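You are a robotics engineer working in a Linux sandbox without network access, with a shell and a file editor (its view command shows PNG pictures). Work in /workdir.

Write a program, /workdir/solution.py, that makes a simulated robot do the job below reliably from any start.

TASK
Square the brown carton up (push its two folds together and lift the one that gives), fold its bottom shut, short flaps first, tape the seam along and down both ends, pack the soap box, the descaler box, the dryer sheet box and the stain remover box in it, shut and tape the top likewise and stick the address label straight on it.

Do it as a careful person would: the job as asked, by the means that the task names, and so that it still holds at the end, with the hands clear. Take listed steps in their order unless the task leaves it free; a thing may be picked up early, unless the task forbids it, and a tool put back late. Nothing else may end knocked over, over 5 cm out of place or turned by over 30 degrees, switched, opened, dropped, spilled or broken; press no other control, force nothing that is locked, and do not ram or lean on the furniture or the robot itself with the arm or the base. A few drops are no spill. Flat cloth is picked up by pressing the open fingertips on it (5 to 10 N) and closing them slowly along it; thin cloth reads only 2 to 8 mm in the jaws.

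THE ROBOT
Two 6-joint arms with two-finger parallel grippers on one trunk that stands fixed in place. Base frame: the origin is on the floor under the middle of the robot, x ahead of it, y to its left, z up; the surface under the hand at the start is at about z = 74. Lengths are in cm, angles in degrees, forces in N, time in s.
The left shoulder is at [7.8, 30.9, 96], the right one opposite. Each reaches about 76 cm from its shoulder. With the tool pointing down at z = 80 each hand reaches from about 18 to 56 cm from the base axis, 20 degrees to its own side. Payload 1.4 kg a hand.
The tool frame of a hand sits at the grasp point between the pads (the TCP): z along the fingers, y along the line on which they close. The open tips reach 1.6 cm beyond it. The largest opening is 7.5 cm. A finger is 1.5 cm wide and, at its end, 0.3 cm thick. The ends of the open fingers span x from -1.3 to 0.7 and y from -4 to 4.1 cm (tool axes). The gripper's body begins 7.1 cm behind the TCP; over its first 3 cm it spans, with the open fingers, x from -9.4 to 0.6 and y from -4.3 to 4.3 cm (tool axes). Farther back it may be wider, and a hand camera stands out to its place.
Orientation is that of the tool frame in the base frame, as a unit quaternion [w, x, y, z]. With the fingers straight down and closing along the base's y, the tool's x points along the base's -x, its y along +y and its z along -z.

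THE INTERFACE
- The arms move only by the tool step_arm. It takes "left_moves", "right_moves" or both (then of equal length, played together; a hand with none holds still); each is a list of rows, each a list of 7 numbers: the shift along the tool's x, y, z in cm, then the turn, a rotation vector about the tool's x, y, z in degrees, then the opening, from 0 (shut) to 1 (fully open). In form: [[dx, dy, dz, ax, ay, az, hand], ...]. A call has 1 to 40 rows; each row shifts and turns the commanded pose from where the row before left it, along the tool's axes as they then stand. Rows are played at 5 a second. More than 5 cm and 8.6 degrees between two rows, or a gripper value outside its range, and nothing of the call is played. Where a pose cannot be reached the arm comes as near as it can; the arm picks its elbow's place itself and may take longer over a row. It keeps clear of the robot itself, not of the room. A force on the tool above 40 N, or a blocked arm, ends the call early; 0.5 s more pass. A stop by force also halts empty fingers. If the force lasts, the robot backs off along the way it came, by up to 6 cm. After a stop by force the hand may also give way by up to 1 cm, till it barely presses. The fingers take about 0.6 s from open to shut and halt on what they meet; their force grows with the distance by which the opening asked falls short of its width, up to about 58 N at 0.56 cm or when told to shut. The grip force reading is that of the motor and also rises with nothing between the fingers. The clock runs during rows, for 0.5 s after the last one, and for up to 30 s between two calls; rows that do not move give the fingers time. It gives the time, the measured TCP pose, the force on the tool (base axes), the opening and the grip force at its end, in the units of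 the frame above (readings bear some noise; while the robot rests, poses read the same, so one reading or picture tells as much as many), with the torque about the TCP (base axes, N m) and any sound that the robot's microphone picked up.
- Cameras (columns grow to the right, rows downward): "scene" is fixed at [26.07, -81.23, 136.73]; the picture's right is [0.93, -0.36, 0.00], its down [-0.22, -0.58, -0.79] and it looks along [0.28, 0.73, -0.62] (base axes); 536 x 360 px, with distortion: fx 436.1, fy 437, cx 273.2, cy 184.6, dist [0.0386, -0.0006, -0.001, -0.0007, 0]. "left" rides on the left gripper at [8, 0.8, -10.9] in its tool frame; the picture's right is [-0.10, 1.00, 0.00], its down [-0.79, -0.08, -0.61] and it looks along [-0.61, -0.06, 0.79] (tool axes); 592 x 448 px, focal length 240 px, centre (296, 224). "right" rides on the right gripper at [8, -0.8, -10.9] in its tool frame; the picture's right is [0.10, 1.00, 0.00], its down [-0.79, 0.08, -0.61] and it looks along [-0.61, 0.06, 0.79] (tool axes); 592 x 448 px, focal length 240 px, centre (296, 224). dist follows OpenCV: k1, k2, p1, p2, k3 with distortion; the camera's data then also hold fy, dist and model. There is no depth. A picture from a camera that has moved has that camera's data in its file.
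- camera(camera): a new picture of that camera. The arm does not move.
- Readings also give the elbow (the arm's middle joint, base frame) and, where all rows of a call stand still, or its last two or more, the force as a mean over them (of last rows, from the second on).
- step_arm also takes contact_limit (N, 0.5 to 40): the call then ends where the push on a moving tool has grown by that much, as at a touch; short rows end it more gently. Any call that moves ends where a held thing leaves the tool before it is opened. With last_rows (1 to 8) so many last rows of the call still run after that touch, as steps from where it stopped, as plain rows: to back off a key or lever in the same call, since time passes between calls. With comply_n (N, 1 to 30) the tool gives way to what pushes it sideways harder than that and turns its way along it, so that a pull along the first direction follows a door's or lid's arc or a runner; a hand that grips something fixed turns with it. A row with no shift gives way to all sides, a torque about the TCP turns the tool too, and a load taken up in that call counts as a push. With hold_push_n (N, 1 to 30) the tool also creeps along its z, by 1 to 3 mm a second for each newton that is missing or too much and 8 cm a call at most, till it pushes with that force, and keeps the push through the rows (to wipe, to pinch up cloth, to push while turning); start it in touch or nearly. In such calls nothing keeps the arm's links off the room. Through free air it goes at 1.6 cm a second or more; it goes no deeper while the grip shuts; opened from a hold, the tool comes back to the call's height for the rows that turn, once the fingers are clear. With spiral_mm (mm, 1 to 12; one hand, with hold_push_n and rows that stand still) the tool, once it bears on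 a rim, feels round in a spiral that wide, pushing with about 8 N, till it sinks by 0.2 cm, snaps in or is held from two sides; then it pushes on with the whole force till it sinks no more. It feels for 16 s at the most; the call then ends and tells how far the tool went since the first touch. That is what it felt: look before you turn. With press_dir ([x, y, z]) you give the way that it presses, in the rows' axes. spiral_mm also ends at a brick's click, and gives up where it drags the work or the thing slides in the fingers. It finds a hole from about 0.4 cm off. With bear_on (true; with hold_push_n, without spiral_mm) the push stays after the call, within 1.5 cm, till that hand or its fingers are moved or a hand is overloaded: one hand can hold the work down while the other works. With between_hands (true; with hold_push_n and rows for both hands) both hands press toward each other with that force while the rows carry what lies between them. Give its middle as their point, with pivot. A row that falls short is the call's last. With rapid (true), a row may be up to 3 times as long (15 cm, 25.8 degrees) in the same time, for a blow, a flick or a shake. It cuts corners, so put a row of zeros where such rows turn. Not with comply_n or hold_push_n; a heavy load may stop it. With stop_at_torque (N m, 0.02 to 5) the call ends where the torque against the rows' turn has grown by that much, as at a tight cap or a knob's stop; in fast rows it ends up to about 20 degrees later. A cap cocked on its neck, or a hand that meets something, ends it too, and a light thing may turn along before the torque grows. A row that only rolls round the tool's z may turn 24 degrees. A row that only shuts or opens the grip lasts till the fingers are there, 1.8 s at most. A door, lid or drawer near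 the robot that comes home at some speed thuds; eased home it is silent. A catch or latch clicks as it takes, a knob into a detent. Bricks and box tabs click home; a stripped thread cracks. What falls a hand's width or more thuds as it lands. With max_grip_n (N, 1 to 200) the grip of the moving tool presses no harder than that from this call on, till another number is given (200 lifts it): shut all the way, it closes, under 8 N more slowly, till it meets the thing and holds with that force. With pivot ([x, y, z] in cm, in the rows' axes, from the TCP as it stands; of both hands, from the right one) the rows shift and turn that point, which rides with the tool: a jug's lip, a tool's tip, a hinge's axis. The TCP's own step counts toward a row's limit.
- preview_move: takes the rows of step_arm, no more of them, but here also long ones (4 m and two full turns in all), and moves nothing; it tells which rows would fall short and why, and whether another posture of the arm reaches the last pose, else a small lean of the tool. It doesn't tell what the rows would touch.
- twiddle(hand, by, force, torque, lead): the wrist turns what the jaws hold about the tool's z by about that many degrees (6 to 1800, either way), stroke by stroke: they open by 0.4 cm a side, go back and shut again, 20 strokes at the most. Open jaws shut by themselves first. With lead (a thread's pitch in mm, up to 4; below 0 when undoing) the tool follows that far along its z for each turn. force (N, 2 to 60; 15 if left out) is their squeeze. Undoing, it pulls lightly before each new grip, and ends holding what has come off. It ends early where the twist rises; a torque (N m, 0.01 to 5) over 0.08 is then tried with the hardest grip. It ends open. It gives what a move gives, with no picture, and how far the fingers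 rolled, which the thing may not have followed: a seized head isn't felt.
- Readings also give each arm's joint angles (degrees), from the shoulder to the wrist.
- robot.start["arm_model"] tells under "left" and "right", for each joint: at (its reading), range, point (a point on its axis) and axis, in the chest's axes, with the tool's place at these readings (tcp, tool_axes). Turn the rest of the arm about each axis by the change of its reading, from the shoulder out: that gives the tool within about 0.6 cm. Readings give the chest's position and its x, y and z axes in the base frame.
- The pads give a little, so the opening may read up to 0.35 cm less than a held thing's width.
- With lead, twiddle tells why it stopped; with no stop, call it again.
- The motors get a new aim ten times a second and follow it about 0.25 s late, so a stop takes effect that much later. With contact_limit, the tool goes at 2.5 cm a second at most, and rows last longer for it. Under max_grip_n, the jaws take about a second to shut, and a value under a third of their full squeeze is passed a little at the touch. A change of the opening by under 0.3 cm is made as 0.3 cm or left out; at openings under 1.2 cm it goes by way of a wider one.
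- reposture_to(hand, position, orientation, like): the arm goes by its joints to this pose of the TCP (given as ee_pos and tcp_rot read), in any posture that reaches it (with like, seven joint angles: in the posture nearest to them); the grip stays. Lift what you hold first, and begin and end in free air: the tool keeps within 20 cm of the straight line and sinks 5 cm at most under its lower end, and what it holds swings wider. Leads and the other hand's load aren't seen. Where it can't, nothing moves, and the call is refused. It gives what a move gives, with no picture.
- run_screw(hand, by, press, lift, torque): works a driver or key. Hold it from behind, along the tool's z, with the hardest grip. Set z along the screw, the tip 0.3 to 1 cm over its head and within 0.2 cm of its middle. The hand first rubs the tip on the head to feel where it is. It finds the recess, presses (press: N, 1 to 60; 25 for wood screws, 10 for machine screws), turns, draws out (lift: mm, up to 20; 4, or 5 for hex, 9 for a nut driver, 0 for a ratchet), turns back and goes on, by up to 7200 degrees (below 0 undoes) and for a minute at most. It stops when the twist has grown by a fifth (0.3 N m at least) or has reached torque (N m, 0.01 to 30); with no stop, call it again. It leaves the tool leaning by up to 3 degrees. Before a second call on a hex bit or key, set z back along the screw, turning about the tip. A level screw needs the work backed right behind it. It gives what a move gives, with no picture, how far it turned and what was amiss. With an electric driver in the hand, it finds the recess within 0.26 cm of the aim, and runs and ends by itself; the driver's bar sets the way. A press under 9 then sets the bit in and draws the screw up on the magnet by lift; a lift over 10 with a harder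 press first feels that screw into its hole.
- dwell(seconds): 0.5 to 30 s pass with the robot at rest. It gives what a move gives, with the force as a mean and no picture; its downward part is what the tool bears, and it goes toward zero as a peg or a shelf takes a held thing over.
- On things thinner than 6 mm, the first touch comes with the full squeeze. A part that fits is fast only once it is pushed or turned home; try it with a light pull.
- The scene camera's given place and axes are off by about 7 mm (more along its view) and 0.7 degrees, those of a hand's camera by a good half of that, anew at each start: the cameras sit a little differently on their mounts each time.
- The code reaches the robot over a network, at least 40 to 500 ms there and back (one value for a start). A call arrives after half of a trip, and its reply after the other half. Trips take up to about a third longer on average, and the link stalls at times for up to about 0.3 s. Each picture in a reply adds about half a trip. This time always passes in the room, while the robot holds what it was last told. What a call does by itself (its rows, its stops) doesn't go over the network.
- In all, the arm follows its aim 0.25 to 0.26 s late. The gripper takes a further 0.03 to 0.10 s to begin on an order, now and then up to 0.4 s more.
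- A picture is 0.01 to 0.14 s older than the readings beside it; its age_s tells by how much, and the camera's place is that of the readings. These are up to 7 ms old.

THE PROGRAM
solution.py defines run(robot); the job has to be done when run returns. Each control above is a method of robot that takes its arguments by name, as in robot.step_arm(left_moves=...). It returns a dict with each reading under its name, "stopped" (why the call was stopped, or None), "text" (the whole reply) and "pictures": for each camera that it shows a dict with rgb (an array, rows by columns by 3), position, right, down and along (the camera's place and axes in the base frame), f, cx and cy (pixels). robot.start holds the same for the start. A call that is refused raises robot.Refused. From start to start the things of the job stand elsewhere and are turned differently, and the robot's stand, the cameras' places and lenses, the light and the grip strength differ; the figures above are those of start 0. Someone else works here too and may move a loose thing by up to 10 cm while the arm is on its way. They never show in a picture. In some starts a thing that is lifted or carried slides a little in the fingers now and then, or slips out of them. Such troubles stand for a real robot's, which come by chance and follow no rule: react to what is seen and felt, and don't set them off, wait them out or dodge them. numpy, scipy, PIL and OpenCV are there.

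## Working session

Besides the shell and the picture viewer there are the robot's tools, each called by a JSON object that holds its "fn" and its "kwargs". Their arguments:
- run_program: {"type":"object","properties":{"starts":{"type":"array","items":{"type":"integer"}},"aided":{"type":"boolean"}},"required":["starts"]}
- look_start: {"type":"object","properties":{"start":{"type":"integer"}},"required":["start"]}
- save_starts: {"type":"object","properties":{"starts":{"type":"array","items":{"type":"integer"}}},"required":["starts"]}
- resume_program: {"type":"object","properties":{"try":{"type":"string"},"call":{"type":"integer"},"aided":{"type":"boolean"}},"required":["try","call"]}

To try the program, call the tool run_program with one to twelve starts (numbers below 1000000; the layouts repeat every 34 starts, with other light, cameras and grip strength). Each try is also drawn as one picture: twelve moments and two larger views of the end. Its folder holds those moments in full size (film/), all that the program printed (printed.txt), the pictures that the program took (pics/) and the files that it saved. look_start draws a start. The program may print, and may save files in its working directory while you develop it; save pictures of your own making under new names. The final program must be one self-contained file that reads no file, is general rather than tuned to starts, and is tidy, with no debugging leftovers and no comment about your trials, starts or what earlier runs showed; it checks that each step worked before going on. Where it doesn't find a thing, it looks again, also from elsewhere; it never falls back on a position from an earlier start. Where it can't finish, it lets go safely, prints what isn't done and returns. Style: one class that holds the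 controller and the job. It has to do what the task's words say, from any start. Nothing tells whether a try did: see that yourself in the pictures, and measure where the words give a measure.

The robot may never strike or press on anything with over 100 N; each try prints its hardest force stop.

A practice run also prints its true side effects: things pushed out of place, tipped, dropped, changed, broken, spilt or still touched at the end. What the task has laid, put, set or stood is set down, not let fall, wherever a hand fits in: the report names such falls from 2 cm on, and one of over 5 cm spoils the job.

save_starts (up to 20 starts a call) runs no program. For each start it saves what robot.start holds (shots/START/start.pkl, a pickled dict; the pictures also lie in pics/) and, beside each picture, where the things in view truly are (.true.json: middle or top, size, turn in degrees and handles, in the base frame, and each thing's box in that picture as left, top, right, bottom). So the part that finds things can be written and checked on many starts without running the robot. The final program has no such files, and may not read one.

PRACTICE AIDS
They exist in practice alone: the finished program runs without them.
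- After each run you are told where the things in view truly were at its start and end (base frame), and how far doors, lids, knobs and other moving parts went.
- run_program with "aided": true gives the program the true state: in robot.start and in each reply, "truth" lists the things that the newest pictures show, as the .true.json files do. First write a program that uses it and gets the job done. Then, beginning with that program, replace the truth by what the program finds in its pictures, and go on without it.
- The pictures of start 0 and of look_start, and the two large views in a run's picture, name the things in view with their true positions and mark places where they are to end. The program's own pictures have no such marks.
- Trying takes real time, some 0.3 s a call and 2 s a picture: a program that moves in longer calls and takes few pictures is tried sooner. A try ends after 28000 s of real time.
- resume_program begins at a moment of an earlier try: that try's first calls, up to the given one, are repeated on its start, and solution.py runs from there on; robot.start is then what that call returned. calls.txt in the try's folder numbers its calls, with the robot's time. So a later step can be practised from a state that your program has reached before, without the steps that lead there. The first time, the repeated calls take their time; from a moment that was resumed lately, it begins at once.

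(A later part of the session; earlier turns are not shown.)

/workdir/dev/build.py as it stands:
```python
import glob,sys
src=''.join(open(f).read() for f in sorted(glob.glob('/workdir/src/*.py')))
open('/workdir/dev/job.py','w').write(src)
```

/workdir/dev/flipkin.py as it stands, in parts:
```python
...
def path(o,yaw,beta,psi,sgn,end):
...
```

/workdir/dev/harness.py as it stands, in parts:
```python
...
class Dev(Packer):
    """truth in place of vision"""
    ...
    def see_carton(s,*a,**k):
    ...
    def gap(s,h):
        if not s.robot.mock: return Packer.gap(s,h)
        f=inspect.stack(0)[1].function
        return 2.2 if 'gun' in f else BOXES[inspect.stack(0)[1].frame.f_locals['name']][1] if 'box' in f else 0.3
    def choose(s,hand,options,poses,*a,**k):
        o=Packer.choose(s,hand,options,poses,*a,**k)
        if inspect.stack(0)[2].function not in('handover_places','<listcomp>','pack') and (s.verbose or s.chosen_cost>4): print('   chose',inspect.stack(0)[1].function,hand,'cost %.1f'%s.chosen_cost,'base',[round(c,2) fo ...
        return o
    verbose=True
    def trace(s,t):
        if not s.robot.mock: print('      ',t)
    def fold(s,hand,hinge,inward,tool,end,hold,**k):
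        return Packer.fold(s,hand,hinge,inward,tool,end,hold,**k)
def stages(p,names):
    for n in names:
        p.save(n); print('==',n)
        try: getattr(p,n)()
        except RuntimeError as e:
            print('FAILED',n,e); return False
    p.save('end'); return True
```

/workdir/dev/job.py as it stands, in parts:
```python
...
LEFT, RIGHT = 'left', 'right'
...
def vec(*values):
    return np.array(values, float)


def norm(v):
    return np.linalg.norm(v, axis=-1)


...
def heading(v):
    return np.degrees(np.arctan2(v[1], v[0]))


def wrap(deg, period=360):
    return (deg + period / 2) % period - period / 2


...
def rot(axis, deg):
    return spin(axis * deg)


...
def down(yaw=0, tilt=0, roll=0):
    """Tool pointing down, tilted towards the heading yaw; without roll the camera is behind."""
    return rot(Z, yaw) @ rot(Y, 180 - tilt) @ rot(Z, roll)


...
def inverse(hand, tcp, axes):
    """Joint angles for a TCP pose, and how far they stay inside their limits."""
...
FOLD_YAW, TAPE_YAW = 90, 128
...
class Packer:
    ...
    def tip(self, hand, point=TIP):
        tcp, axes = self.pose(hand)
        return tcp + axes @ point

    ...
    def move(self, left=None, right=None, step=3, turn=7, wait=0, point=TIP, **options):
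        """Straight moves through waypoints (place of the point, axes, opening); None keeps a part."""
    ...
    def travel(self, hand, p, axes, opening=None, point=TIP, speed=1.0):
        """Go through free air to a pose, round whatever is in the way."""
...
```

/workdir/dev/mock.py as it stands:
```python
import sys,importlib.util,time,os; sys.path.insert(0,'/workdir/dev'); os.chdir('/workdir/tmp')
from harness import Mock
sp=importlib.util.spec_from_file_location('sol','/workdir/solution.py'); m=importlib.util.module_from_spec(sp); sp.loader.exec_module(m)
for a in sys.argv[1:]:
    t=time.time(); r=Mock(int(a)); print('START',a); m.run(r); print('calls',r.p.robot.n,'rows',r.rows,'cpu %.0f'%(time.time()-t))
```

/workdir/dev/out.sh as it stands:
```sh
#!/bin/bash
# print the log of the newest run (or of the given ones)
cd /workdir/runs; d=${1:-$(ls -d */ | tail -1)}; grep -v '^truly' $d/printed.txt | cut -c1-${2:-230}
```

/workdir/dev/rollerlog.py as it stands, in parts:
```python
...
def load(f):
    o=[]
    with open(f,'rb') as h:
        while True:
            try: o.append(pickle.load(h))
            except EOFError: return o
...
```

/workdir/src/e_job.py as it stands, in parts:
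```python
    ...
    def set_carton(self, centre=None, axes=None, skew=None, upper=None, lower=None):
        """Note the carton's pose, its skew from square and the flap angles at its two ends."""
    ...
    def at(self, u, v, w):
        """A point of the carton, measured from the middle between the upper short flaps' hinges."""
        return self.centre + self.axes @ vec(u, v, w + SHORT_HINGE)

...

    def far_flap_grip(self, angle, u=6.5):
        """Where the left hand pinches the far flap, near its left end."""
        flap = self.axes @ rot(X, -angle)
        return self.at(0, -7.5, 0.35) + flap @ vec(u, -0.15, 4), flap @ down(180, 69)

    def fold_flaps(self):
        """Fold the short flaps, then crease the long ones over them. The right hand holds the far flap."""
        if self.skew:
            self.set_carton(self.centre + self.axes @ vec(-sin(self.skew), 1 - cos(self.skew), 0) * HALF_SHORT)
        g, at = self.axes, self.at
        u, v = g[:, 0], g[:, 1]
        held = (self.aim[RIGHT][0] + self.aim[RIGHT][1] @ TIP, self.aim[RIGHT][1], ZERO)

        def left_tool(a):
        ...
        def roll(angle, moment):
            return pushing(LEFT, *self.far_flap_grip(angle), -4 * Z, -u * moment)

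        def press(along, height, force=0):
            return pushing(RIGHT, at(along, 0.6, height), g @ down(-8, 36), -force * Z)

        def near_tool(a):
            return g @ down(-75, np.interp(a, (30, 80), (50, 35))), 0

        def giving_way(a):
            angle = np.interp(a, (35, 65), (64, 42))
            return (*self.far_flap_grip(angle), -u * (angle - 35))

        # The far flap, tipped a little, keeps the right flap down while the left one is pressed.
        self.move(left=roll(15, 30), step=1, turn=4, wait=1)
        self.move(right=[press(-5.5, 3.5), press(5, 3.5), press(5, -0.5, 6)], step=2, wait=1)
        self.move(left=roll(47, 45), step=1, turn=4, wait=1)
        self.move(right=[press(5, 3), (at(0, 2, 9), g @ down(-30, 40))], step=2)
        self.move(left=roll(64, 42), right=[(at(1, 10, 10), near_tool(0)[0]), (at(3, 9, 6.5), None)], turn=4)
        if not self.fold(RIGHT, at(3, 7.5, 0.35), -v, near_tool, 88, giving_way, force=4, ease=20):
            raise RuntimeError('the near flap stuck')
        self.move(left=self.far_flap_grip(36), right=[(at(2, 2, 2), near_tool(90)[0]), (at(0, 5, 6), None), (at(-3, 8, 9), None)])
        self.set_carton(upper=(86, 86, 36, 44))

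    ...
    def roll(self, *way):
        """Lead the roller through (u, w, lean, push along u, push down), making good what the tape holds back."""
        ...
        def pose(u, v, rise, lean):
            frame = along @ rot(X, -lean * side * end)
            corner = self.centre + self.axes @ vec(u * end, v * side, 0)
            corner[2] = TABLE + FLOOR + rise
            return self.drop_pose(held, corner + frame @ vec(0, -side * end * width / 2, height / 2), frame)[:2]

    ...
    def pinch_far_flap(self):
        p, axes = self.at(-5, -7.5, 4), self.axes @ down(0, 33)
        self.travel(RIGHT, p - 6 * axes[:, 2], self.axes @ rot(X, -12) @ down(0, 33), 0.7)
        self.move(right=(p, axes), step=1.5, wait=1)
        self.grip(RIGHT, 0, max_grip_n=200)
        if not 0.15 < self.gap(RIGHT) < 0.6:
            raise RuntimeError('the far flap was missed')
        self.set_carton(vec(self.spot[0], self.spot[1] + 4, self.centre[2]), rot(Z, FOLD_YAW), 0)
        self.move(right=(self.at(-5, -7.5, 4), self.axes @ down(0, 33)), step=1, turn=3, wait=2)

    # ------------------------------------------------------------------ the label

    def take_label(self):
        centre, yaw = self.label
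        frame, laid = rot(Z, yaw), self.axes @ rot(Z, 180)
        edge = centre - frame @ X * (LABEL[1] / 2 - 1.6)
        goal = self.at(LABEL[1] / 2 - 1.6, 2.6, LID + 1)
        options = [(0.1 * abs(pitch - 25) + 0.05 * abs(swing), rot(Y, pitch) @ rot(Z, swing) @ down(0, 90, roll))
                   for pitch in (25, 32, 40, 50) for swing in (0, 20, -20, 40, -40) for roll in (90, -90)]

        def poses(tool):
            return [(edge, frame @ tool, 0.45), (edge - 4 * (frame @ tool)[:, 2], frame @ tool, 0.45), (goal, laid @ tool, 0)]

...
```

{"fn": "resume_program", "kwargs": {"try": "067_start3", "call": 276, "aided": true}}

```text
start 3: the program ran to its end; ended at 726 s after 52 calls; force stops 0; side effects: none; picture: runs/068_start3/film.png
truly, at the start (base frame, cm): brown carton middle [42.4, -1.5, 74.2], turned -90.0 degrees; soap box middle [29.6, 16.2, 75.6], turned 169.0 degrees; brown carton inside top [37.9, -1.5, 81.8], turned -90.0 degrees; descaler box middle [44.7, 35.2, 76.1], turned 68.0 degrees; dryer sheet box middle [46.5, 22.9, 75.8], turned 116.0 degrees; stain remover box middle [57.9, 13.4, 75.8], turned -13.0 degrees; address label middle [56.9, 25.5, 81.5], turned -90.0 degrees; brown carton back bottom flap middle [33.5, -16.5, 75.1], turned to 0.0 degrees (shut 90.0, open 0.0); brown carton front bottom flap middle [33.5, -1.5, 74.2], turned to 0.0 degrees (shut 90.0, open 0.0); brown carton left bottom flap middle [33.9, 1.5, 74.8], turned to 0.0 degrees (shut 90.0, open 0.0); brown carton right bottom flap middle [33.9, -19.5, 74.4], turned to -0.0 degrees (shut 90.0, open 0.0); brown carton back wall middle [42.4, -16.5, 75.1], turned to 178.0 degrees (shut 90.0, open 0.0); brown carton left wall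 middle [42.4, 1.5, 74.8], turned to 2.0 degrees (shut 90.0, open 0.0); brown carton right wall middle [42.4, -19.5, 74.4], turned to 2.0 degrees (shut 90.0, open 0.0); brown carton back top flap middle [51.3, -16.5, 75.1], turned to 0.0 degrees (shut 90.0, open 0.0); brown carton front top flap middle [51.3, -1.5, 74.2], turned to 0.0 degrees (shut 90.0, open 0.0)
truly, at the end (base frame, cm): brown carton middle [46.3, -15.1, 79.2], turned -55.0 degrees; address label middle [56.9, 25.5, 81.5], turned -90.0 degrees; brown carton left top flap middle [36.4, -14.1, 84.0], turned to 88.3 degrees (shut 90.0, open 0.0); brown carton left wall middle [34.0, -11.0, 79.2], turned to 87.7 degrees (shut 90.0, open 0.0); brown carton front top flap middle [44.5, -16.4, 87.4], turned to 36.7 degrees (shut 90.0, open 0.0); brown carton back top flap middle [34.6, -24.1, 88.1], turned to 9.5 degrees (shut 90.0, open 0.0); brown carton right top flap middle [44.1, -25.5, 84.1], turned to 86.9 degrees (shut 90.0, open 0.0); brown carton back wall middle [34.1, -24.4, 79.2], turned to 92.3 degrees (shut 90.0, open 0.0); brown carton right wall middle [46.4, -28.5, 79.2], turned to 87.7 degrees (shut 90.0, open 0.0); red tape gun middle [47.9, -40.9, 76.9], turned 42.0 degrees; brown carton back bottom flap middle [37.2, -22.2, 74.2], turned to 90.0 degrees (shut 90.0, open 0.0); label feeder middle [59.5, 25.5, 77.7], turned -90.0 degrees
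truly, parts that move: brown carton back bottom flap turns from 90 (shut) to 0 (open) degrees: 0 at the start, 0 to 90.2 on the way, 90 at the end; brown carton front bottom flap turns from 90 (shut) to 0 (open) degrees: 0 at the start, 0 to 90.2 on the way, 90.1 at the end; brown carton left bottom flap turns from 90 (shut) to 0 (open) degrees: 0 at the start, 0 to 89.9 on the way, 89.8 at the end; brown carton right bottom flap turns from 90 (shut) to 0 (open) degrees: -0 at the start, -0 to 89.9 on the way, 89.7 at the end; brown carton back wall turns from 90 (shut) to 0 (open) degrees: 178 at the start, 89.6 to 178 on the way, 92.3 at the end; brown carton left wall turns from 90 (shut) to 0 (open) degrees: 2 at the start, 2 to 90.4 on the way, 87.7 at the end; brown carton right wall turns from 90 (shut) to 0 (open) degrees: 2 at the start, 2 to 90.4 on the way, 87.7 at the end; brown carton back top flap turns from 90 (shut) to 0 (open) degrees: 0 at the start, -1.2 to 23.1 on the way, 9.5 at the end
F7 g0.00 C[ 40.6 -15.2  79.2] y91 uz-0 w90 sk2 bt11 ft64 rt87 
       fold t10 a9 r5.4 f4.1
#314 fold:487/fold_flaps:563 L[44.8 -9.2 86.2] e3.1 F4 g0.31 R[ 34.1 -12.8  89.4] e2.8 F9 g0.00 C[ 40.6 -15.2  79.2] y91 uz-0 w90 sk2 bt16 ft65 rt88 
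       fold t19 a14 r5.1 f5.3
#315 fold:487/fold_flaps:563 L[45.  -9.3 86.2] e3.8 F6 g0.31 R[ 34.9 -12.7  89.8] e2.8 F9 g0.00 C[ 40.9 -15.4  79.2] y92 uz-0 w90 sk2 bt19 ft65 rt88 
       fold t24 a19 r5.6 f6.3
#316 fold:487/fold_flaps:563 L[45.1 -9.3 86.1] e4.3 F7 g0.32 R[ 35.  -12.9  89.1] e3.4 F12 g0.00 C[ 41.1 -15.4  79.2] y92 uz-0 w90 sk2 bt21 ft65 rt88 
       fold t29 a22 r5.0 f7.8
#317 fold:487/fold_flaps:563 L[45.1 -9.4 86.2] e5.2 F8 g0.34 R[ 35.4 -13.2  89.1] e3.9 F12 g0.00 C[ 41.3 -15.6  79.2] y93 uz-0 w90 sk2 bt22 ft65 rt88 
       fold t32 a25 r5.1 f9.1
#318 fold:487/fold_flaps:563 L[45.1 -9.5 86.2] e5.8 F9 g0.34 R[ 35.1 -13.3  88.4] e4.7 F15 g0.00 C[ 41.4 -15.6  79.2] y94 uz-0 w90 sk2 bt22 ft65 rt88 
       fold t35 a27 r4.3 f10.8
#319 fold:487/fold_flaps:563 L[45.1 -9.6 86.2] e6.7 F12 g0.34 R[ 35.1 -13.4  88. ] e5.1 F15 g0.00 C[ 41.4 -15.6  79.2] y94 uz-0 w90 sk2 bt23 ft65 rt88 
       fold t37 a29 r4.0 f12.0
#320 fold:487/fold_flaps:563 L[45.1 -9.6 86.2] e7.2 F12 g0.36 R[ 35.  -13.7  87.5] e5.5 F16 g0.00 C[ 41.5 -15.7  79.2] y94 uz-0 w90 sk2 bt23 ft65 rt88 
       fold t39 a32 r3.5 f12.0
#321 fold:487/fold_flaps:563 L[45.5 -9.4 86.6] e7.1 F10 g0.36 R[ 34.2 -14.6  85.3] e6.9 F15 g0.00 C[ 41.9 -15.6  79.2] y96 uz-0 w90 sk2 bt17 ft56 rt88 
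       fold t50 a57 r1.1 f10.7
#322 fold:487/fold_flaps:563 L[46.8 -8.9 86.9] e5.4 F6 g0.35 R[ 34.9 -14.5  84.2] e4.4 F19 g0.00 C[ 42.9 -15.4  79.2] y98 uz-0 w90 sk2 bt22 ft45 lt88 rt88 
       fold t75 a130 r1.0 f0.0
#323 fold_flaps:565 L[47.5 -8.7 87.3] e1.4 F3 g0.34 R[ 33.5 -18.8  93.3] e0.6 F1 g0.00 C[ 43.  -15.3  79.2] y97 uz-0 w90 sk2 bt10 ft38 lt88 rt87 
CKPT turn_for_taping call 323
== turn_for_taping
#324 travel:295/turn_for_taping:570 R[ 35.1 -40.   98.8] e0.2 F2 g7.50 C[ 43.  -15.3  79.2] y97 uz-0 w90 sk2 bt10 ft38 lt88 rt87 
#325 turn_for_taping:577 L[ 41.4 -11.6  87.1] e0.9 F1 g0.29 C[ 40.2 -19.8  79.2] y125 uz-0 w90 sk2 bt10 ft38 lt88 rt87 
#326 grip:223/turn_for_taping:578 L[ 41.5 -11.7  87.4] e0.6 F0 g3.00 C[ 40.2 -19.8  79.2] y125 uz-0 w90 sk2 bt10 ft37 lt88 rt87 
#327 turn_for_taping:579 L[35.4 -2.1 92.1] e0.3 F2 g3.00 C[ 40.2 -19.8  79.2] y125 uz-0 w90 sk2 bt10 ft37 lt88 rt87 
   saw carton off [-1.8  0.2  0. ] yaw -2.7 skew 0.0->-2.2
CKPT end call 328
```

```bash
cd /workdir; dev/out.sh 068_start3 215 | head -75 | cut -c1-190 | grep -v "^       fold" 
```

```text
#277 travel:295 R[ 25.3 -24.9 100.4] e0.6 F2 g4.91 C[ 43.6 -19.9  79.2] y90 uz0 w90 sk0  
   saw carton off [ 0.1 -0.  -0. ] yaw -0.1 skew -0.1->-0.1
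CKPT pinch_far_flap call 278
== pinch_far_flap
#279 travel:295/pinch_far_flap:917 R[ 51.4 -28.2  93.5] e0.6 F1 g5.22 C[ 43.6 -19.9  79.2] y90 uz-0 w90 sk0  
#280 pinch_far_flap:918 R[ 51.4 -25.1  88.4] e0.6 F1 g5.22 C[ 43.6 -19.9  79.2] y90 uz-0 w90 sk0  
#281 grip:223/pinch_far_flap:919 R[ 51.3 -25.1  88.4] e0.5 F2 g0.27 C[ 43.5 -19.9  79.2] y90 uz-0 w90 sk0  
#282 pinch_far_flap:923 R[ 49.5 -21.3  88.4] e1.1 F3 g0.27 C[ 42.  -15.9  79.2] y88 uz-0 w90 sk0  
CKPT fold_flaps call 282
== fold_flaps
#283 travel:295/fold_flaps:523 L[44.7  2.3 91.1] e0.5 F3 g0.00 C[ 42.  -15.9  79.2] y88 uz-0 w90 sk0  
#284 fold_flaps:524 L[46.1 -5.  90. ] e0.3 F2 g0.00 C[ 42.  -15.9  79.2] y88 uz-0 w90 sk0  
#285 fold:487/fold_flaps:525 L[46.3 -5.9 89.9] e1.2 F4 g0.00 R[ 49.4 -21.2  88.3] e1.9 F4 g0.27 C[ 42.  -15.9  79.2] y88 uz-0 w90 sk0 lt8 
#286 fold:487/fold_flaps:525 L[47.  -6.3 89.4] e1.7 F7 g0.00 R[ 49.4 -21.2  88.3] e2.3 F7 g0.27 C[ 42.  -15.9  79.2] y88 uz-0 w90 sk0 lt12 
#287 fold:487/fold_flaps:525 L[47.1 -6.5 89.3] e2.3 F7 g0.00 R[ 48.9 -21.2  88.3] e2.7 F5 g0.27 C[ 41.7 -15.9  79.2] y88 uz-0 w90 sk0 ft3 lt14 
#288 fold:487/fold_flaps:525 L[47.2 -6.8 89.4] e3.0 F10 g0.00 R[ 48.9 -21.1  88.3] e3.4 F8 g0.27 C[ 41.7 -15.9  79.2] y88 uz-0 w90 sk0 ft3 lt16 
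#289 fold:487/fold_flaps:525 L[47.1 -6.9 89.2] e3.7 F9 g0.00 R[ 48.9 -21.1  88.4] e4.0 F9 g0.27 C[ 41.6 -15.9  79.2] y88 uz-0 w90 sk0 ft3 lt17 
#290 fold:487/fold_flaps:525 L[46.  -8.4 88.7] e3.0 F4 g0.00 R[ 48.3 -20.2  88.4] e3.7 F7 g0.27 C[ 40.9 -15.2  79.2] y89 uz-0 w90 sk0 ft3 lt42 
#291 fold:487/fold_flaps:525 L[46.  -9.8 86.6] e2.2 F7 g0.00 R[ 48.2 -20.4  88.3] e2.1 F3 g0.27 C[ 40.9 -15.2  79.2] y89 uz-0 w90 sk0 ft3 lt70 
#292 fold:487/fold_flaps:525 L[ 45.8 -10.5  85. ] e3.1 F5 g0.00 R[ 48.3 -20.8  88.3] e1.8 F4 g0.27 C[ 40.8 -15.3  79.2] y89 uz-0 w90 sk0  
#293 fold:487/fold_flaps:525 L[ 43.5 -11.7  81.9] e2.4 F3 g0.00 R[ 48.2 -21.   88.3] e1.9 F4 g0.27 C[ 40.7 -15.4  79.2] y89 uz-0 w90 sk0 lt118 
#294 fold:487/fold_flaps:525 L[ 43.8 -11.3  80.4] e2.7 F4 g0.00 R[ 48.3 -21.1  88.3] e2.3 F3 g0.27 C[ 40.7 -15.4  79.2] y89 uz-0 w90 sk0 lt130 
#295 fold_flaps:527 L[41.1 -1.  90.9] e0.1 F1 g0.00 R[ 48.6 -20.8  88.4] e0.5 F2 g0.27 C[ 40.8 -15.4  79.2] y89 uz-0 w90 sk0 lt68 
#296 fold_flaps:530 L[48.3 -9.3 88.1] e0.4 F1 g4.49 C[ 40.8 -15.4  79.2] y89 uz-0 w90 sk0 lt68 
#297 fold_flaps:531 L[48.4 -9.3 88.1] e0.4 F1 g0.29 R[ 48.6 -20.9  88.3] e0.4 F1 g3.77 C[ 41.1 -15.5  79.2] y90 uz-0 w90 sk0 lt68 
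#298 fold_flaps:539 R[ 44.4 -27.8  90. ] e0.4 F4 g0.00 C[ 41.1 -15.5  79.2] y90 uz-0 w90 sk0 lt68 
#299 fold:487/fold_flaps:541 L[48.3 -9.5 88.1] e1.0 F2 g0.29 R[ 44.  -25.8  90.2] e0.9 F2 g0.00 C[ 41.1 -15.5  79.2] y90 uz-0 w90 sk0 lt68 rt6 
#300 fold:487/fold_flaps:541 L[48.3 -9.4 88.1] e1.0 F2 g0.29 R[ 44.1 -25.5  89.4] e1.5 F4 g0.00 C[ 41.1 -15.5  79.2] y90 uz-0 w90 sk0 lt68 rt10 
#301 fold:487/fold_flaps:541 L[48.3 -9.5 88. ] e0.9 F6 g0.29 R[ 43.9 -24.9  89.3] e1.9 F4 g0.00 C[ 41.2 -15.5  79.2] y90 uz-0 w90 sk0 lt68 rt14 
#302 fold:487/fold_flaps:541 L[48.4 -9.5 88. ] e1.0 F4 g0.29 R[ 43.7 -24.1  89. ] e2.0 F5 g0.00 C[ 41.2 -15.5  79.2] y90 uz-0 w90 sk0 lt68 rt23 
#303 fold:487/fold_flaps:541 L[48.5 -9.5 88. ] e0.9 F6 g0.29 R[ 43.6 -22.8  88.4] e2.5 F4 g0.00 C[ 41.2 -15.5  79.2] y90 uz-0 w90 sk0 lt68 rt37 
#304 fold:487/fold_flaps:541 L[48.5 -9.5 88. ] e1.0 F4 g0.29 R[ 43.3 -21.9  87.5] e3.4 F4 g0.00 C[ 41.2 -15.5  79.2] y89 uz-0 w90 sk0 lt68 rt50 
#305 fold:487/fold_flaps:541 L[48.5 -9.5 88. ] e1.0 F5 g0.29 R[ 42.9 -21.3  86.8] e4.6 F5 g0.00 C[ 41.2 -15.5  79.2] y89 uz-0 w90 sk0 lt68 rt60 
#306 fold:487/fold_flaps:541 L[48.5 -9.5 88. ] e1.1 F2 g0.29 R[ 41.2 -20.9  85.2] e4.6 F5 g0.00 C[ 41.2 -15.5  79.2] y89 uz-0 w90 sk0 lt68 rt82 
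#307 fold:487/fold_flaps:541 L[48.7 -9.4 88. ] e1.5 F3 g0.29 R[ 37.9 -20.9  82.4] e2.3 F3 g0.00 C[ 41.2 -15.5  79.2] y89 uz-0 w90 sk0 lt68 rt118 
#308 fold_flaps:558 L[47.4 -9.2 88.2] e2.7 F7 g0.36 C[ 40.9 -15.3  79.4] y91 uz-0 w91 sk-0 ft9 lt68 rt119 
#309 fold_flaps:559 R[ 39.7 -12.2  82.1] e1.0 F2 g0.00 C[ 40.8 -15.2  79.2] y92 uz-0 w90 sk-0 ft10 lt94 rt76 
#310 fold_flaps:560 L[45.7 -9.  88.2] e3.9 F8 g1.25 C[ 40.1 -15.2  79.6] y90 uz-0 w92 sk3 ft28 lt93 rt79 
#311 fold_flaps:561 R[ 39.1 -15.7  93. ] e0.3 F3 g0.00 C[ 40.5 -15.2  79.2] y91 uz-0 w90 sk3 ft45 lt93 rt84 
#312 fold_flaps:562 L[45.  -9.  86.1] e3.0 F3 g0.31 R[ 32.3 -12.8  90.7] e0.4 F1 g0.00 C[ 40.6 -15.2  79.2] y91 uz-0 w90 sk3 ft64 lt93 rt87 
#313 fold:487/fold_flaps:563 L[44.8 -9.2 86.2] e3.1 F4 g0.31 R[ 33.8 -13.2  89.7] e2.5 F7 g0.00 C[ 40.6 -15.2  79.2] y91 uz-0 w90 sk2 bt11 ft64 rt87 
#314 fold:487/fold_flaps:563 L[44.8 -9.2 86.2] e3.1 F4 g0.31 R[ 34.1 -12.8  89.4] e2.8 F9 g0.00 C[ 40.6 -15.2  79.2] y91 uz-0 w90 sk2 bt16 ft65 rt88 
#315 fold:487/fold_flaps:563 L[45.  -9.3 86.2] e3.8 F6 g0.31 R[ 34.9 -12.7  89.8] e2.8 F9 g0.00 C[ 40.9 -15.4  79.2] y92 uz-0 w90 sk2 bt19 ft65 rt88 
#316 fold:487/fold_flaps:563 L[45.1 -9.3 86.1] e4.3 F7 g0.32 R[ 35.  -12.9  89.1] e3.4 F12 g0.00 C[ 41.1 -15.4  79.2] y92 uz-0 w90 sk2 bt21 ft65 rt88 
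#317 fold:487/fold_flaps:563 L[45.1 -9.4 86.2] e5.2 F8 g0.34 R[ 35.4 -13.2  89.1] e3.9 F12 g0.00 C[ 41.3 -15.6  79.2] y93 uz-0 w90 sk2 bt22 ft65 rt88 
#318 fold:487/fold_flaps:563 L[45.1 -9.5 86.2] e5.8 F9 g0.34 R[ 35.1 -13.3  88.4] e4.7 F15 g0.00 C[ 41.4 -15.6  79.2] y94 uz-0 w90 sk2 bt22 ft65 rt88 
#319 fold:487/fold_flaps:563 L[45.1 -9.6 86.2] e6.7 F12 g0.34 R[ 35.1 -13.4  88. ] e5.1 F15 g0.00 C[ 41.4 -15.6  79.2] y94 uz-0 w90 sk2 bt23 ft65 rt88 
#320 fold:487/fold_flaps:563 L[45.1 -9.6 86.2] e7.2 F12 g0.36 R[ 35.  -13.7  87.5] e5.5 F16 g0.00 C[ 41.5 -15.7  79.2] y94 uz-0 w90 sk2 bt23 ft65 rt88 
```

```bash
cd /workdir; python - <<'E'
import sys,pickle; sys.path.insert(0,'/workdir/dev')
from harness import *
from rollerlog import load
np.set_printoptions(precision=1)
for n,aim,r in load(f'/workdir/runs/068_start3/log.pkl'):
    if 312<=n<=321:
        j=r['right_joint angles']; q=vec(j[0],j[1],j[3],j[4],j[5]-90,j[6]); qa=inverse(RIGHT,*aim[RIGHT][:2])[0]
        w,x,y,z=r['right_tcp_rot']; R=Rotation.from_quat([x,y,z,w]).as_matrix(); qm=inverse(RIGHT,vec(*r['right_ee_pos']),R)[0]
        T={t['name']:t for t in r['truth']}
        print(n,'q',q,'lag',qa-qm,'F',r['right_force'],r['right_moment'],'FL',r['left_force'],[T['brown carton '+k]['now'] for k in('back top flap','right top flap','left top flap','front top flap','back wall')])
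E
```

```text
312 q [ 43.  -21.6 148.7   6.1  21.1  18.7] lag [ 0.  -0.4  0.7 -0.   0.   0.2] F [0.2, -0.7, 1.2] [-0.01, 0.06, 0.04] FL [0.8, 0.6, 3.1] [-1.2, 86.7, 92.6, 63.5, 92.6]
313 q [ 39.8 -17.1 147.7   3.1  18.8  16.4] lag [-0.7 -0.4 -0.9 -3.5  1.6 -0.3] F [-7.2, -0.9, 1.0] [0.0, -0.03, -0.01] FL [3.9, 0.0, 0.9] [11.4, 87.1, 89.0, 64.5, 92.4]
314 q [ 38.4 -15.1 146.2   3.5  16.1  15.4] lag [-0.7  0.1 -0.9 -4.4  3.2 -0.2] F [-8.4, 0.1, 1.7] [-0.02, 0.02, -0.01] FL [3.6, 1.5, 1.6] [15.6, 87.5, 89.0, 64.6, 92.4]
315 q [ 37.6 -14.  144.8   3.3  15.6  14.6] lag [-0.8  0.1 -0.9 -4.2  3.5 -0. ] F [-8.8, 0.0, 2.6] [0.01, -0.05, -0.01] FL [5.8, 1.7, 0.5] [19.2, 87.7, 89.0, 64.8, 92.4]
316 q [ 36.7 -12.4 144.2   3.7  14.7  14.1] lag [-1.1 -0.  -0.9 -5.5  3.7 -0.3] F [-11.9, -1.1, 1.8] [0.03, -0.05, -0.05] FL [7.3, 0.5, 1.0] [20.7, 87.8, 89.0, 65.0, 92.4]
317 q [ 35.5 -11.4 142.5   5.6  13.8  13.7] lag [-0.7  0.  -1.  -6.4  4.5 -0.3] F [-11.4, -0.8, 4.5] [0.03, 0.0, 0.02] FL [8.1, 1.7, -0.9] [22.4, 87.8, 89.0, 65.2, 92.4]
318 q [ 35.4  -9.2 140.8   8.3  13.3  13.4] lag [-1.5 -0.  -1.  -8.1  4.2 -0.4] F [-13.5, -2.3, 4.8] [0.02, -0.02, 0.0] FL [8.8, 3.1, -0.8] [22.4, 87.8, 89.0, 65.2, 92.4]
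319 q [ 35.3  -8.3 140.2   9.   13.1  13.4] lag [-1.4  0.1 -1.2 -8.9  5.  -0.3] F [-14.4, -1.1, 4.8] [0.03, -0.04, -0.01] FL [11.0, 3.7, -0.8] [22.8, 87.8, 89.0, 65.4, 92.4]
320 q [ 35.   -7.  139.3  10.5  13.2  13.5] lag [-1.4  0.2 -1.3 -9.9  4.8 -0.3] F [-14.6, -2.4, 5.7] [0.03, -0.03, 0.0] FL [12.0, 0.3, -1.0] [23.1, 87.9, 89.0, 64.9, 92.4]
321 q [ 33.6  -1.3 136.   15.9  11.8  13.3] lag [ -1.2   0.   -2.1 -12.    4.2  -0.3] F [-14.8, -3.0, 2.3] [-0.01, -0.01, -0.04] FL [10.1, 0.1, -1.1] [16.6, 87.6, 88.8, 55.6, 92.4]
```

```bash
cd /workdir
python - <<'E'
e=open('src/e_job.py').read()
e=e.replace("def far_flap_grip(self, angle, u=6.5):","def far_flap_grip(self, angle, u=7.3):").replace("flap @ down(180, 69)","flap @ down(180, 75)")
old=e[e.index("        # The far flap, tipped a little"):e.index("        self.move(left=roll(64, 42)")]
new='''        # The far flap, tipped a little, keeps one short flap down while the other is pressed.
        end = -1
        for attempt in range(5):
            self.move(left=roll(47 if attempt else 20, 42), step=1, turn=4, wait=1)
            self.trace(f'tipped {self.far_flap_angle():.0f}')
            if self.far_flap_angle() > 36 and self.gap(LEFT) < 0.6:
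                break
            if attempt:
                self.move(left=roll(22, 42), step=1, turn=4)
            self.move(right=[press(5.2 * end, 3.5), press(-5.2 * end, 3.5), press(-5.2 * end, -0.5, 6)], step=2, wait=1)
            end = -end
        else:
            raise RuntimeError('the far flap stuck')
        self.move(right=[press(5.2 * end, 3), (at(0, 2, 9), g @ down(-30, 40))], step=2)
'''
e=e.replace(old,new)
e=e.replace('''    def fold_flaps(self):''','''    def far_flap_angle(self):
        normal = self.axes.T @ self.pose(LEFT)[1][:, 1]
        return wrap(-heading(normal[1:]), 180)

    def fold_flaps(self):''')
e=e.replace("(at(1, 10, 10), near_tool(0)[0]), (at(3, 9, 6.5), None)","(at(1, 10, 10), near_tool(0)[0]), (at(2, 9, 6.7), None)").replace("at(3, 7.5, 0.35), -v","at(2, 7.5, 0.35), -v")
old=e[e.index("        self.set_carton(vec(self.spot[0], self.spot[1] + 4"):e.index("    # ------------------------------------------------------------------ the label")]
new='''        self.set_carton(vec(self.spot[0], self.spot[1] + 4, self.centre[2]), rot(Z, FOLD_YAW), 0)
        self.drag_by_flap(RIGHT, self.at(-5, -7.5, 4), self.axes @ down(0, 33))

    def drag_by_flap(self, hand, p, axes):
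        """Bring a pinched flap, and the carton with it, to this pose and leave it unloaded."""
        aim = p
        for attempt in range(3):
            self.move(**{hand: (aim, axes)}, step=1, turn=3, wait=1)
            error = (p - self.tip(hand)) * vec(1, 1, 0)
            if norm(error) < 0.4:
                break
            aim = aim + error
        self.move(**{hand: (p - 0.5 * self.axes[:, 1], axes)}, step=1, wait=1)

'''
e=e.replace(old,new)
open('src/e_job.py','w').write(e)
E
python dev/build.py; cat > solution.py <<'E'
import sys; sys.path.insert(0,'/workdir/dev')
from harness import *
def run(robot):
    p=Dev(robot,'/workdir/runs/067_start3/pinch_far_flap.pkl'); p.pictures=True
    p.travel(RIGHT,vec(25,-25,100),down(10,10))
    p.see_carton()
    stages(p,['pinch_far_flap','see_carton','fold_flaps','turn_for_taping','tape_seam'])
E
sed -i 's/^    verbose=True/    verbose=True\n    def far_flap_angle(s): return Packer.far_flap_angle(s)/' dev/harness.py; python dev/mock.py 3 | tail
```

```text
START 3
== pinch_far_flap
== see_carton
== fold_flaps
== turn_for_taping
== tape_seam
calls 380 rows 758 cpu 3
```

{"fn": "resume_program", "kwargs": {"try": "067_start3", "call": 276, "aided": true}}

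```text
start 3: the program ran to its end; ended at 847 s after 101 calls; force stops 0; side effects: none; picture: runs/069_start3/film.png
truly, at the start (base frame, cm): brown carton middle [42.4, -1.5, 74.2], turned -90.0 degrees; soap box middle [29.6, 16.2, 75.6], turned 169.0 degrees; brown carton inside top [37.9, -1.5, 81.8], turned -90.0 degrees; descaler box middle [44.7, 35.2, 76.1], turned 68.0 degrees; dryer sheet box middle [46.5, 22.9, 75.8], turned 116.0 degrees; stain remover box middle [57.9, 13.4, 75.8], turned -13.0 degrees; address label middle [56.9, 25.5, 81.5], turned -90.0 degrees; brown carton back bottom flap middle [33.5, -16.5, 75.1], turned to 0.0 degrees (shut 90.0, open 0.0); brown carton front bottom flap middle [33.5, -1.5, 74.2], turned to 0.0 degrees (shut 90.0, open 0.0); brown carton left bottom flap middle [33.9, 1.5, 74.8], turned to 0.0 degrees (shut 90.0, open 0.0); brown carton right bottom flap middle [33.9, -19.5, 74.4], turned to -0.0 degrees (shut 90.0, open 0.0); brown carton back wall middle [42.4, -16.5, 75.1], turned to 178.0 degrees (shut 90.0, open 0.0); brown carton left wall middle [42.4, 1.5, 74.8], turned to 2.0 degrees (shut 90.0, open 0.0); brown carton right wall middle [42.4, -19.5, 74.4], turned to 2.0 degrees (shut 90.0, open 0.0); brown carton back top flap middle [51.3, -16.5, 75.1], turned to 0.0 degrees (shut 90.0, open 0.0); brown carton front top flap middle [51.3, -1.5, 74.2], turned to 0.0 degrees (shut 90.0, open 0.0)
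truly, at the end (base frame, cm): address label middle [56.9, 25.5, 81.5], turned -90.0 degrees; red tape gun middle [49.3, -41.1, 76.9], turned 43.0 degrees; brown carton front top flap middle [44.2, -17.9, 84.3], turned to 89.7 degrees (shut 90.0, open 0.0); brown carton back top flap middle [37.7, -21.9, 84.3], turned to 90.2 degrees (shut 90.0, open 0.0); brown carton right wall middle [47.2, -28.5, 79.2], turned to 92.3 degrees (shut 90.0, open 0.0); brown carton right top flap middle [45.1, -25.4, 83.9], turned to 89.9 degrees (shut 90.0, open 0.0); brown carton back bottom flap middle [37.7, -21.9, 74.2], turned to 90.0 degrees (shut 90.0, open 0.0); brown carton back wall middle [34.6, -24.2, 79.2], turned to 87.7 degrees (shut 90.0, open 0.0); label feeder middle [59.5, 25.5, 77.7], turned -90.0 degrees; carton leaflet middle [78.8, -9.0, 87.3], turned -90.0 degrees
truly, parts that move: brown carton back bottom flap turns from 90 (shut) to 0 (open) degrees: 0 at the start, 0 to 90.1 on the way, 90 at the end; brown carton front bottom flap turns from 90 (shut) to 0 (open) degrees: 0 at the start, 0 to 90.1 on the way, 90 at the end; brown carton left bottom flap turns from 90 (shut) to 0 (open) degrees: 0 at the start, 0 to 89.8 on the way, 89.7 at the end; brown carton right bottom flap turns from 90 (shut) to 0 (open) degrees: -0 at the start, -0 to 89.8 on the way, 89.7 at the end; brown carton back wall turns from 90 (shut) to 0 (open) degrees: 178 at the start, 87.6 to 178 on the way, 87.7 at the end; brown carton left wall turns from 90 (shut) to 0 (open) degrees: 2 at the start, 2 to 92.4 on the way, 92.3 at the end; brown carton right wall turns from 90 (shut) to 0 (open) degrees: 2 at the start, 2 to 92.4 on the way, 92.3 at the end; brown carton back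 top flap turns from 90 (shut) to 0 (open) degrees: 0 at the start, 0 to 90.3 on the way, 90.2 at the end
 {'heard': 'rip'}
#357 roll:676/tape_seam:700 R[ 30.   -1.1 100. ] e1.1 F3 g2.18 C[ 40.9 -19.9  79.2] y126 uz0 w90 sk-2  {'heard': 'rip'}
#358 roll:676/tape_seam:700 R[ 28.2   1.7 100.1] e1.7 F4 g2.18 C[ 40.9 -19.9  79.2] y126 uz0 w90 sk-2  
#359 roll:676/tape_seam:700 R[ 28.2   1.2 100.1] e1.6 F5 g2.18 C[ 40.9 -19.9  79.2] y126 uz0 w90 sk-2  
#360 roll:676/tape_seam:700 R[28.2  0.8 99.9] e1.7 F5 g2.18 C[ 40.9 -19.9  79.2] y126 uz0 w90 sk-2  
#361 roll:676/tape_seam:700 R[28.2  0.7 98.1] e1.2 F4 g2.18 C[ 40.9 -19.9  79.2] y126 uz0 w90 sk-2  
#362 roll:676/tape_seam:700 R[28.6 -0.2 97.9] e3.6 F7 g2.18 C[ 40.9 -19.9  79.2] y126 uz0 w90 sk-2  {'heard': 'rip'}
#363 roll:676/tape_seam:700 R[28.7 -0.2 96.8] e3.6 F6 g2.18 C[ 40.9 -19.9  79.2] y126 uz0 w90 sk-2  
#364 roll:676/tape_seam:700 R[28.8 -0.1 95. ] e3.6 F6 g2.18 C[ 40.9 -19.9  79.2] y126 uz0 w90 sk-2  
#365 roll:676/tape_seam:700 R[28.8 -0.1 94.1] e3.7 F6 g2.18 C[ 40.9 -19.9  79.2] y126 uz0 w90 sk-2  
#366 roll:676/tape_seam:704 R[28.9  0.1 94.1] e1.6 F5 g2.18 C[ 40.9 -19.9  79.2] y126 uz0 w90 sk-2  
#367 roll:676/tape_seam:704 R[27.7  1.4 94.2] e1.4 F5 g2.18 C[ 40.9 -19.9  79.2] y126 uz0 w90 sk-2  
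#368 roll:676/tape_seam:704 R[23.8  6.8 96. ] e1.6 F4 g2.18 C[ 40.9 -19.9  79.2] y126 uz0 w90 sk-2  {'heard': 'snap'}
#369 roll:676/tape_seam:704 R[ 25.4   4.  102.2] e1.9 F5 g2.18 C[ 40.9 -19.9  79.2] y126 uz0 w90 sk-2  
#370 roll:676/tape_seam:704 R[ 31.9  -4.3 106.4] e2.3 F4 g2.18 C[ 40.9 -19.9  79.2] y126 uz0 w90 sk-2  
#371 tape_seam:705 L[41.9 -4.3 89.4] e0.5 F1 g0.00 C[ 40.9 -19.9  79.2] y126 uz0 w90 sk-2  
#372 travel:295/put_gun_down:661/tape_seam:706 R[ 46.9 -40.   90.2] e1.8 F4 g2.18 C[ 40.9 -19.9  79.2] y126 uz0 w90 sk-2  
#373 travel:295/put_gun_down:661/tape_seam:706 R[ 46.5 -44.6  87.6] e1.7 F4 g2.18 C[ 40.9 -19.9  79.2] y126 uz0 w90 sk-2  
#374 put_gun_down:662/tape_seam:706 R[ 46.6 -44.7  77.6] e1.6 F3 g2.18 C[ 40.9 -19.9  79.2] y126 uz0 w90 sk-2  
#375 put_gun_down:663/tape_seam:706 R[ 47.1 -45.   76.1] e1.5 F1 g2.18 C[ 40.9 -19.9  79.2] y126 uz0 w90 sk-2  
#376 grip:223/release_gun:616/put_gun_down:666/tape_seam:706 R[ 47.2 -45.   76.1] e1.6 F1 g7.48 C[ 40.9 -19.9  79.2] y126 uz0 w90 sk-2  {'right hand out of reach, approached as far as the arm can': "row 1 (row 1: the arm can't take that pose from this posture; short by 0.0 cm and 3.0 degrees)"}
#377 release_gun:617/put_gun_down:666/tape_seam:706 R[ 44.4 -47.6  85.5] e0.4 F2 g7.48 C[ 40.9 -19.9  79.2] y126 uz0 w90 sk-2  
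CKPT end call 377
```

```bash
cd /workdir; dev/out.sh "" 200 | grep -v "^       fold" | sed 's/fold:487.//; s/ uz-*0 w90//' | head -70
```

```text
#277 travel:295 R[ 25.3 -24.9 100.4] e0.5 F1 g4.91 C[ 43.6 -19.9  79.2] y90 sk0  
   saw carton off [ 0.1 -0.  -0. ] yaw -0.1 skew -0.1->-0.1
CKPT pinch_far_flap call 278
== pinch_far_flap
#279 travel:295/pinch_far_flap:930 R[ 51.4 -28.2  93.4] e0.5 F1 g5.22 C[ 43.6 -19.9  79.2] y90 sk0  
#280 pinch_far_flap:931 R[ 51.4 -25.1  88.3] e0.5 F1 g5.22 C[ 43.6 -19.9  79.2] y90 sk0  
#281 grip:223/pinch_far_flap:932 R[ 51.3 -25.1  88.3] e0.5 F1 g0.27 C[ 43.6 -19.8  79.2] y90 sk0  
#282 drag_by_flap:942/pinch_far_flap:936 R[ 49.5 -21.3  88.3] e1.1 F2 g0.27 C[ 41.9 -16.   79.2] y88 sk0  
#283 drag_by_flap:942/pinch_far_flap:936 R[ 48.8 -20.8  88.3] e1.3 F2 g0.27 C[ 41.3 -15.5  79.2] y89 sk0  
#284 drag_by_flap:947/pinch_far_flap:936 R[ 49.1 -20.9  88.3] e0.4 F3 g0.27 C[ 41.3 -15.5  79.2] y89 sk0  
CKPT see_carton call 284
== see_carton
   saw carton off [0.3 0.5 0. ] yaw -1.3 skew 0.0->-0.1
CKPT fold_flaps call 285
== fold_flaps
#286 travel:295/fold_flaps:527 L[45.6  2.6 91.2] e0.4 F1 g0.00 C[ 41.3 -15.5  79.2] y89 sk0  
#287 fold_flaps:528 L[46.5 -4.6 90.1] e0.6 F1 g0.00 C[ 41.4 -15.5  79.2] y89 sk0  
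#288 fold_flaps:529 L[46.8 -5.5 90.1] e1.2 F3 g0.00 R[ 49.1 -20.8  88.3] e1.1 F3 g0.27 C[ 41.4 -15.5  79.2] y89 sk0 lt8 
#289 fold_flaps:529 L[47.2 -5.8 89. ] e1.8 F6 g0.00 R[ 49.1 -20.8  88.3] e1.0 F4 g0.27 C[ 41.4 -15.5  79.2] y89 sk0 lt12 
#290 fold_flaps:529 L[47.2 -6.2 89.2] e2.3 F5 g0.00 R[ 49.1 -20.9  88.3] e1.2 F4 g0.27 C[ 41.4 -15.6  79.2] y89 sk0 lt14 
#291 fold_flaps:529 L[47.  -7.2 89.6] e2.2 F7 g0.00 R[ 49.1 -20.8  88.3] e1.6 F3 g0.27 C[ 41.4 -15.6  79.2] y89 sk0 lt24 
#292 fold_flaps:529 L[47.  -8.1 89.1] e2.0 F5 g0.00 R[ 49.1 -20.8  88.3] e1.5 F4 g0.27 C[ 41.4 -15.6  79.2] y89 sk0 lt34 
#293 fold_flaps:529 L[47.  -9.4 87.8] e2.1 F5 g0.00 R[ 49.1 -20.9  88.3] e1.3 F3 g0.27 C[ 41.4 -15.6  79.2] y89 sk0 lt52 
#294 fold_flaps:529 L[ 46.9 -10.2  86.6] e3.2 F6 g0.00 R[ 49.1 -21.   88.3] e1.1 F4 g0.27 C[ 41.4 -15.6  79.2] y89 sk0 lt68 
#295 fold_flaps:529 L[ 46.3 -10.7  84.3] e3.9 F6 g0.00 R[ 49.1 -21.1  88.3] e1.0 F3 g0.27 C[ 41.4 -15.6  79.2] y89 sk0 lt100 
#296 fold_flaps:529 L[ 43.  -10.6  81.2] e2.7 F4 g0.00 R[ 49.  -21.3  88.2] e1.6 F3 g0.27 C[ 41.4 -15.6  79.2] y89 sk0 lt129 
#297 fold_flaps:531 L[41.8 -0.5 90.9] e0.1 F2 g0.00 R[ 49.  -20.9  88.3] e0.4 F2 g0.27 C[ 41.4 -15.6  79.2] y89 sk0 lt67 
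#298 fold_flaps:534 L[48.7 -8.  88.4] e0.6 F1 g4.49 C[ 41.4 -15.6  79.2] y89 sk0 lt67 
#299 fold_flaps:535 L[48.8 -8.1 88.4] e0.4 F2 g0.29 R[ 49.2 -21.   88.3] e0.4 F1 g3.77 C[ 41.6 -15.6  79.2] y89 sk0 lt67 
#300 fold_flaps:543 R[ 44.2 -27.2  90.2] e0.4 F4 g0.00 C[ 41.6 -15.6  79.2] y89 sk0 lt67 
#301 fold_flaps:545 L[48.7 -8.2 88.2] e1.2 F7 g0.29 R[ 44.1 -25.6  90.1] e1.0 F3 g0.00 C[ 41.6 -15.6  79.2] y89 sk0 lt67 rt8 
#302 fold_flaps:545 L[48.8 -8.2 88.3] e1.3 F5 g0.29 R[ 44.4 -25.1  89.7] e1.6 F4 g0.00 C[ 41.6 -15.6  79.2] y89 sk0 lt67 rt14 
#303 fold_flaps:545 L[48.9 -8.3 88.3] e1.3 F7 g0.29 R[ 44.  -24.5  89.3] e1.9 F4 g0.00 C[ 41.7 -15.6  79.2] y89 sk0 lt67 rt20 
#304 fold_flaps:545 L[48.9 -8.3 88.3] e1.4 F10 g0.29 R[ 43.9 -23.8  89.1] e2.1 F5 g0.00 C[ 41.6 -15.6  79.2] y88 sk0 lt67 rt27 
#305 fold_flaps:545 L[49.  -8.4 88.3] e1.4 F8 g0.29 R[ 43.9 -23.2  88.8] e2.4 F5 g0.00 C[ 41.7 -15.6  79.2] y88 sk0 lt67 rt33 
#306 fold_flaps:545 L[49.1 -8.4 88.3] e1.4 F6 g0.29 R[ 43.7 -22.1  88.1] e3.0 F4 g0.00 C[ 41.7 -15.6  79.2] y88 sk0 lt67 rt46 
#307 fold_flaps:545 L[49.1 -8.4 88.3] e1.3 F6 g0.29 R[ 43.4 -21.1  87. ] e3.8 F5 g0.00 C[ 41.7 -15.6  79.2] y88 sk0 lt67 rt61 
#308 fold_flaps:545 L[49.1 -8.4 88.3] e1.3 F6 g0.29 R[ 42.2 -20.6  85.5] e4.2 F4 g0.00 C[ 41.6 -15.6  79.2] y88 sk0 lt67 rt79 
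#309 fold_flaps:545 L[49.2 -8.4 88.2] e1.5 F5 g0.29 R[ 39.1 -20.2  83.2] e2.6 F4 g0.00 C[ 41.7 -15.7  79.2] y87 sk0 lt67 rt106 
#310 fold_flaps:545 L[49.3 -8.2 88.2] e1.9 F4 g0.29 R[ 39.  -20.7  81.6] e2.0 F4 g0.00 C[ 41.7 -15.7  79.2] y87 sk0 lt67 rt122 
#311 fold_flaps:564 L[47.6 -8.  88.2] e2.3 F6 g0.42 C[ 41.6 -15.5  79.3] y92 sk-2 ft13 lt68 rt123 
       tipped 17
#312 fold_flaps:570 R[ 40.4 -11.4  82.3] e1.4 F1 g0.00 C[ 41.6 -15.3  79.2] y92 sk-2 ft17 lt105 rt88 
#313 fold_flaps:564 L[46.1 -8.1 87.1] e2.6 F3 g0.32 C[ 41.6 -15.3  79.2] y91 sk-2 ft46 lt105 
       tipped 47
#314 fold_flaps:574 R[ 39.5 -15.3  93.1] e0.3 F2 g0.00 C[ 41.6 -15.3  79.2] y91 sk-2 ft46 lt84 
#315 fold_flaps:575 L[45.5 -8.1 86.3] e2.8 F3 g0.31 R[ 32.7 -13.3  91. ] e0.5 F1 g0.00 C[ 41.4 -15.3  79.2] y90 sk-2 ft64 lt87 
#316 fold_flaps:576 L[45.1 -8.3 86.4] e2.9 F4 g0.31 R[ 34.3 -13.5  90.2] e2.0 F5 g0.00 C[ 41.3 -15.2  79.2] y90 sk-2 bt9 ft65 lt87 
#317 fold_flaps:576 L[45.6 -8.3 86.3] e2.7 F3 g0.31 R[ 34.8 -13.5  89. ] e2.4 F8 g0.00 C[ 41.8 -15.3  79.2] y91 sk-2 bt10 ft65 lt87 
#318 fold_flaps:576 L[45.5 -8.3 86.3] e3.5 F4 g0.31 R[ 35.4 -13.5  89.4] e2.7 F8 g0.00 C[ 41.8 -15.3  79.2] y91 sk-2 bt16 ft65 lt88 
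#319 fold_flaps:576 L[45.5 -8.3 86.3] e4.0 F4 g0.31 R[ 36.4 -13.6  89.9] e2.1 F7 g0.00 C[ 41.8 -15.3  79.2] y91 sk-2 bt24 ft65 lt88 
#320 fold_flaps:576 L[45.5 -8.3 86.4] e4.0 F5 g0.31 R[ 37.3 -13.6  89.5] e1.6 F7 g0.00 C[ 41.8 -15.3  79.2] y91 sk-2 bt33 ft64 lt88 
#321 fold_flaps:576 L[46.  -8.3 87. ] e3.9 F5 g0.31 R[ 38.7 -13.5  88.1] e0.8 F7 g0.00 C[ 41.8 -15.3  79.2] y91 sk-2 bt52 ft51 
#322 fold_flaps:576 L[46.3 -8.3 87.3] e2.9 F3 g0.29 R[ 39.7 -13.5  86.2] e1.3 F6 g0.00 C[ 41.8 -15.3  79.2] y91 sk-2 bt77 ft44 rt88 
#323 fold_flaps:576 L[46.5 -8.2 87.3] e1.9 F4 g0.29 R[ 39.8 -13.4  85. ] e2.5 F7 g0.00 C[ 41.8 -15.3  79.2] y91 sk-2 ft43 
#324 fold_flaps:578 L[46.9 -8.1 87.6] e0.2 F1 g0.29 R[ 33.6 -18.1  93. ] e0.4 F1 g0.00 C[ 41.9 -15.3  79.2] y90 sk-2 bt45 ft38 rt88 
CKPT turn_for_taping call 324
== turn_for_taping
#325 travel:295/turn_for_taping:583 R[ 35.1 -40.   99.2] e0.2 F3 g7.48 C[ 41.9 -15.3  79.2] y90 sk-2 bt45 ft38 lt88 rt88 
#326 turn_for_taping:590 L[ 41.1 -11.1  87.5] e0.5 F3 g0.29 C[ 41.  -19.9  79.2] y126 sk-2 bt45 ft38 lt88 rt88 
#327 grip:223/turn_for_taping:591 L[ 41.2 -11.1  87.5] e0.4 F1 g3.00 C[ 41.  -19.9  79.2] y126 sk-2 bt45 ft36 lt88 rt88 
#328 turn_for_taping:592 L[35.4 -2.1 91.6] e0.4 F3 g3.00 C[ 41.  -19.9  79.2] y126 sk-2 bt45 ft36 lt88 rt88 
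   saw carton off [-1.   0.1 -0. ] yaw -2.0 skew 0.0->2.3
CKPT tape_seam call 329
== tape_seam
#330 travel:295/grasp_gun:607/take_gun:649/tape_seam:684 R[ 43.3 -47.   84.7] e0.4 F3 g7.48 C[ 41.  -19.9  79.2] y126 sk-2 bt45 ft36 lt88 rt88 
   saw gun off [0.3 0.2 0. ] 0.0
#332 grasp_gun:610/take_gun:649/tape_seam:684 R[ 46.4 -44.7  75.4] e0.5 F1 g7.48 C[ 41.  -19.9  79.2] y126 sk-2 bt45 ft36 lt88 rt88 
#333 grip:223/grasp_gun:611/take_gun:649/tape_seam:684 R[ 46.3 -44.7  75.3] e0.5 F2 g2.18 C[ 41.  -19.9  79.2] y126 sk-2 bt45 ft36 lt88 rt88 
#334 take_gun:654/tape_seam:684 R[ 46.5 -44.6  86.9] e2.4 F5 g2.18 C[ 41.  -19.9  79.2] y126 sk-2 bt45 ft36 lt88 rt88 
```

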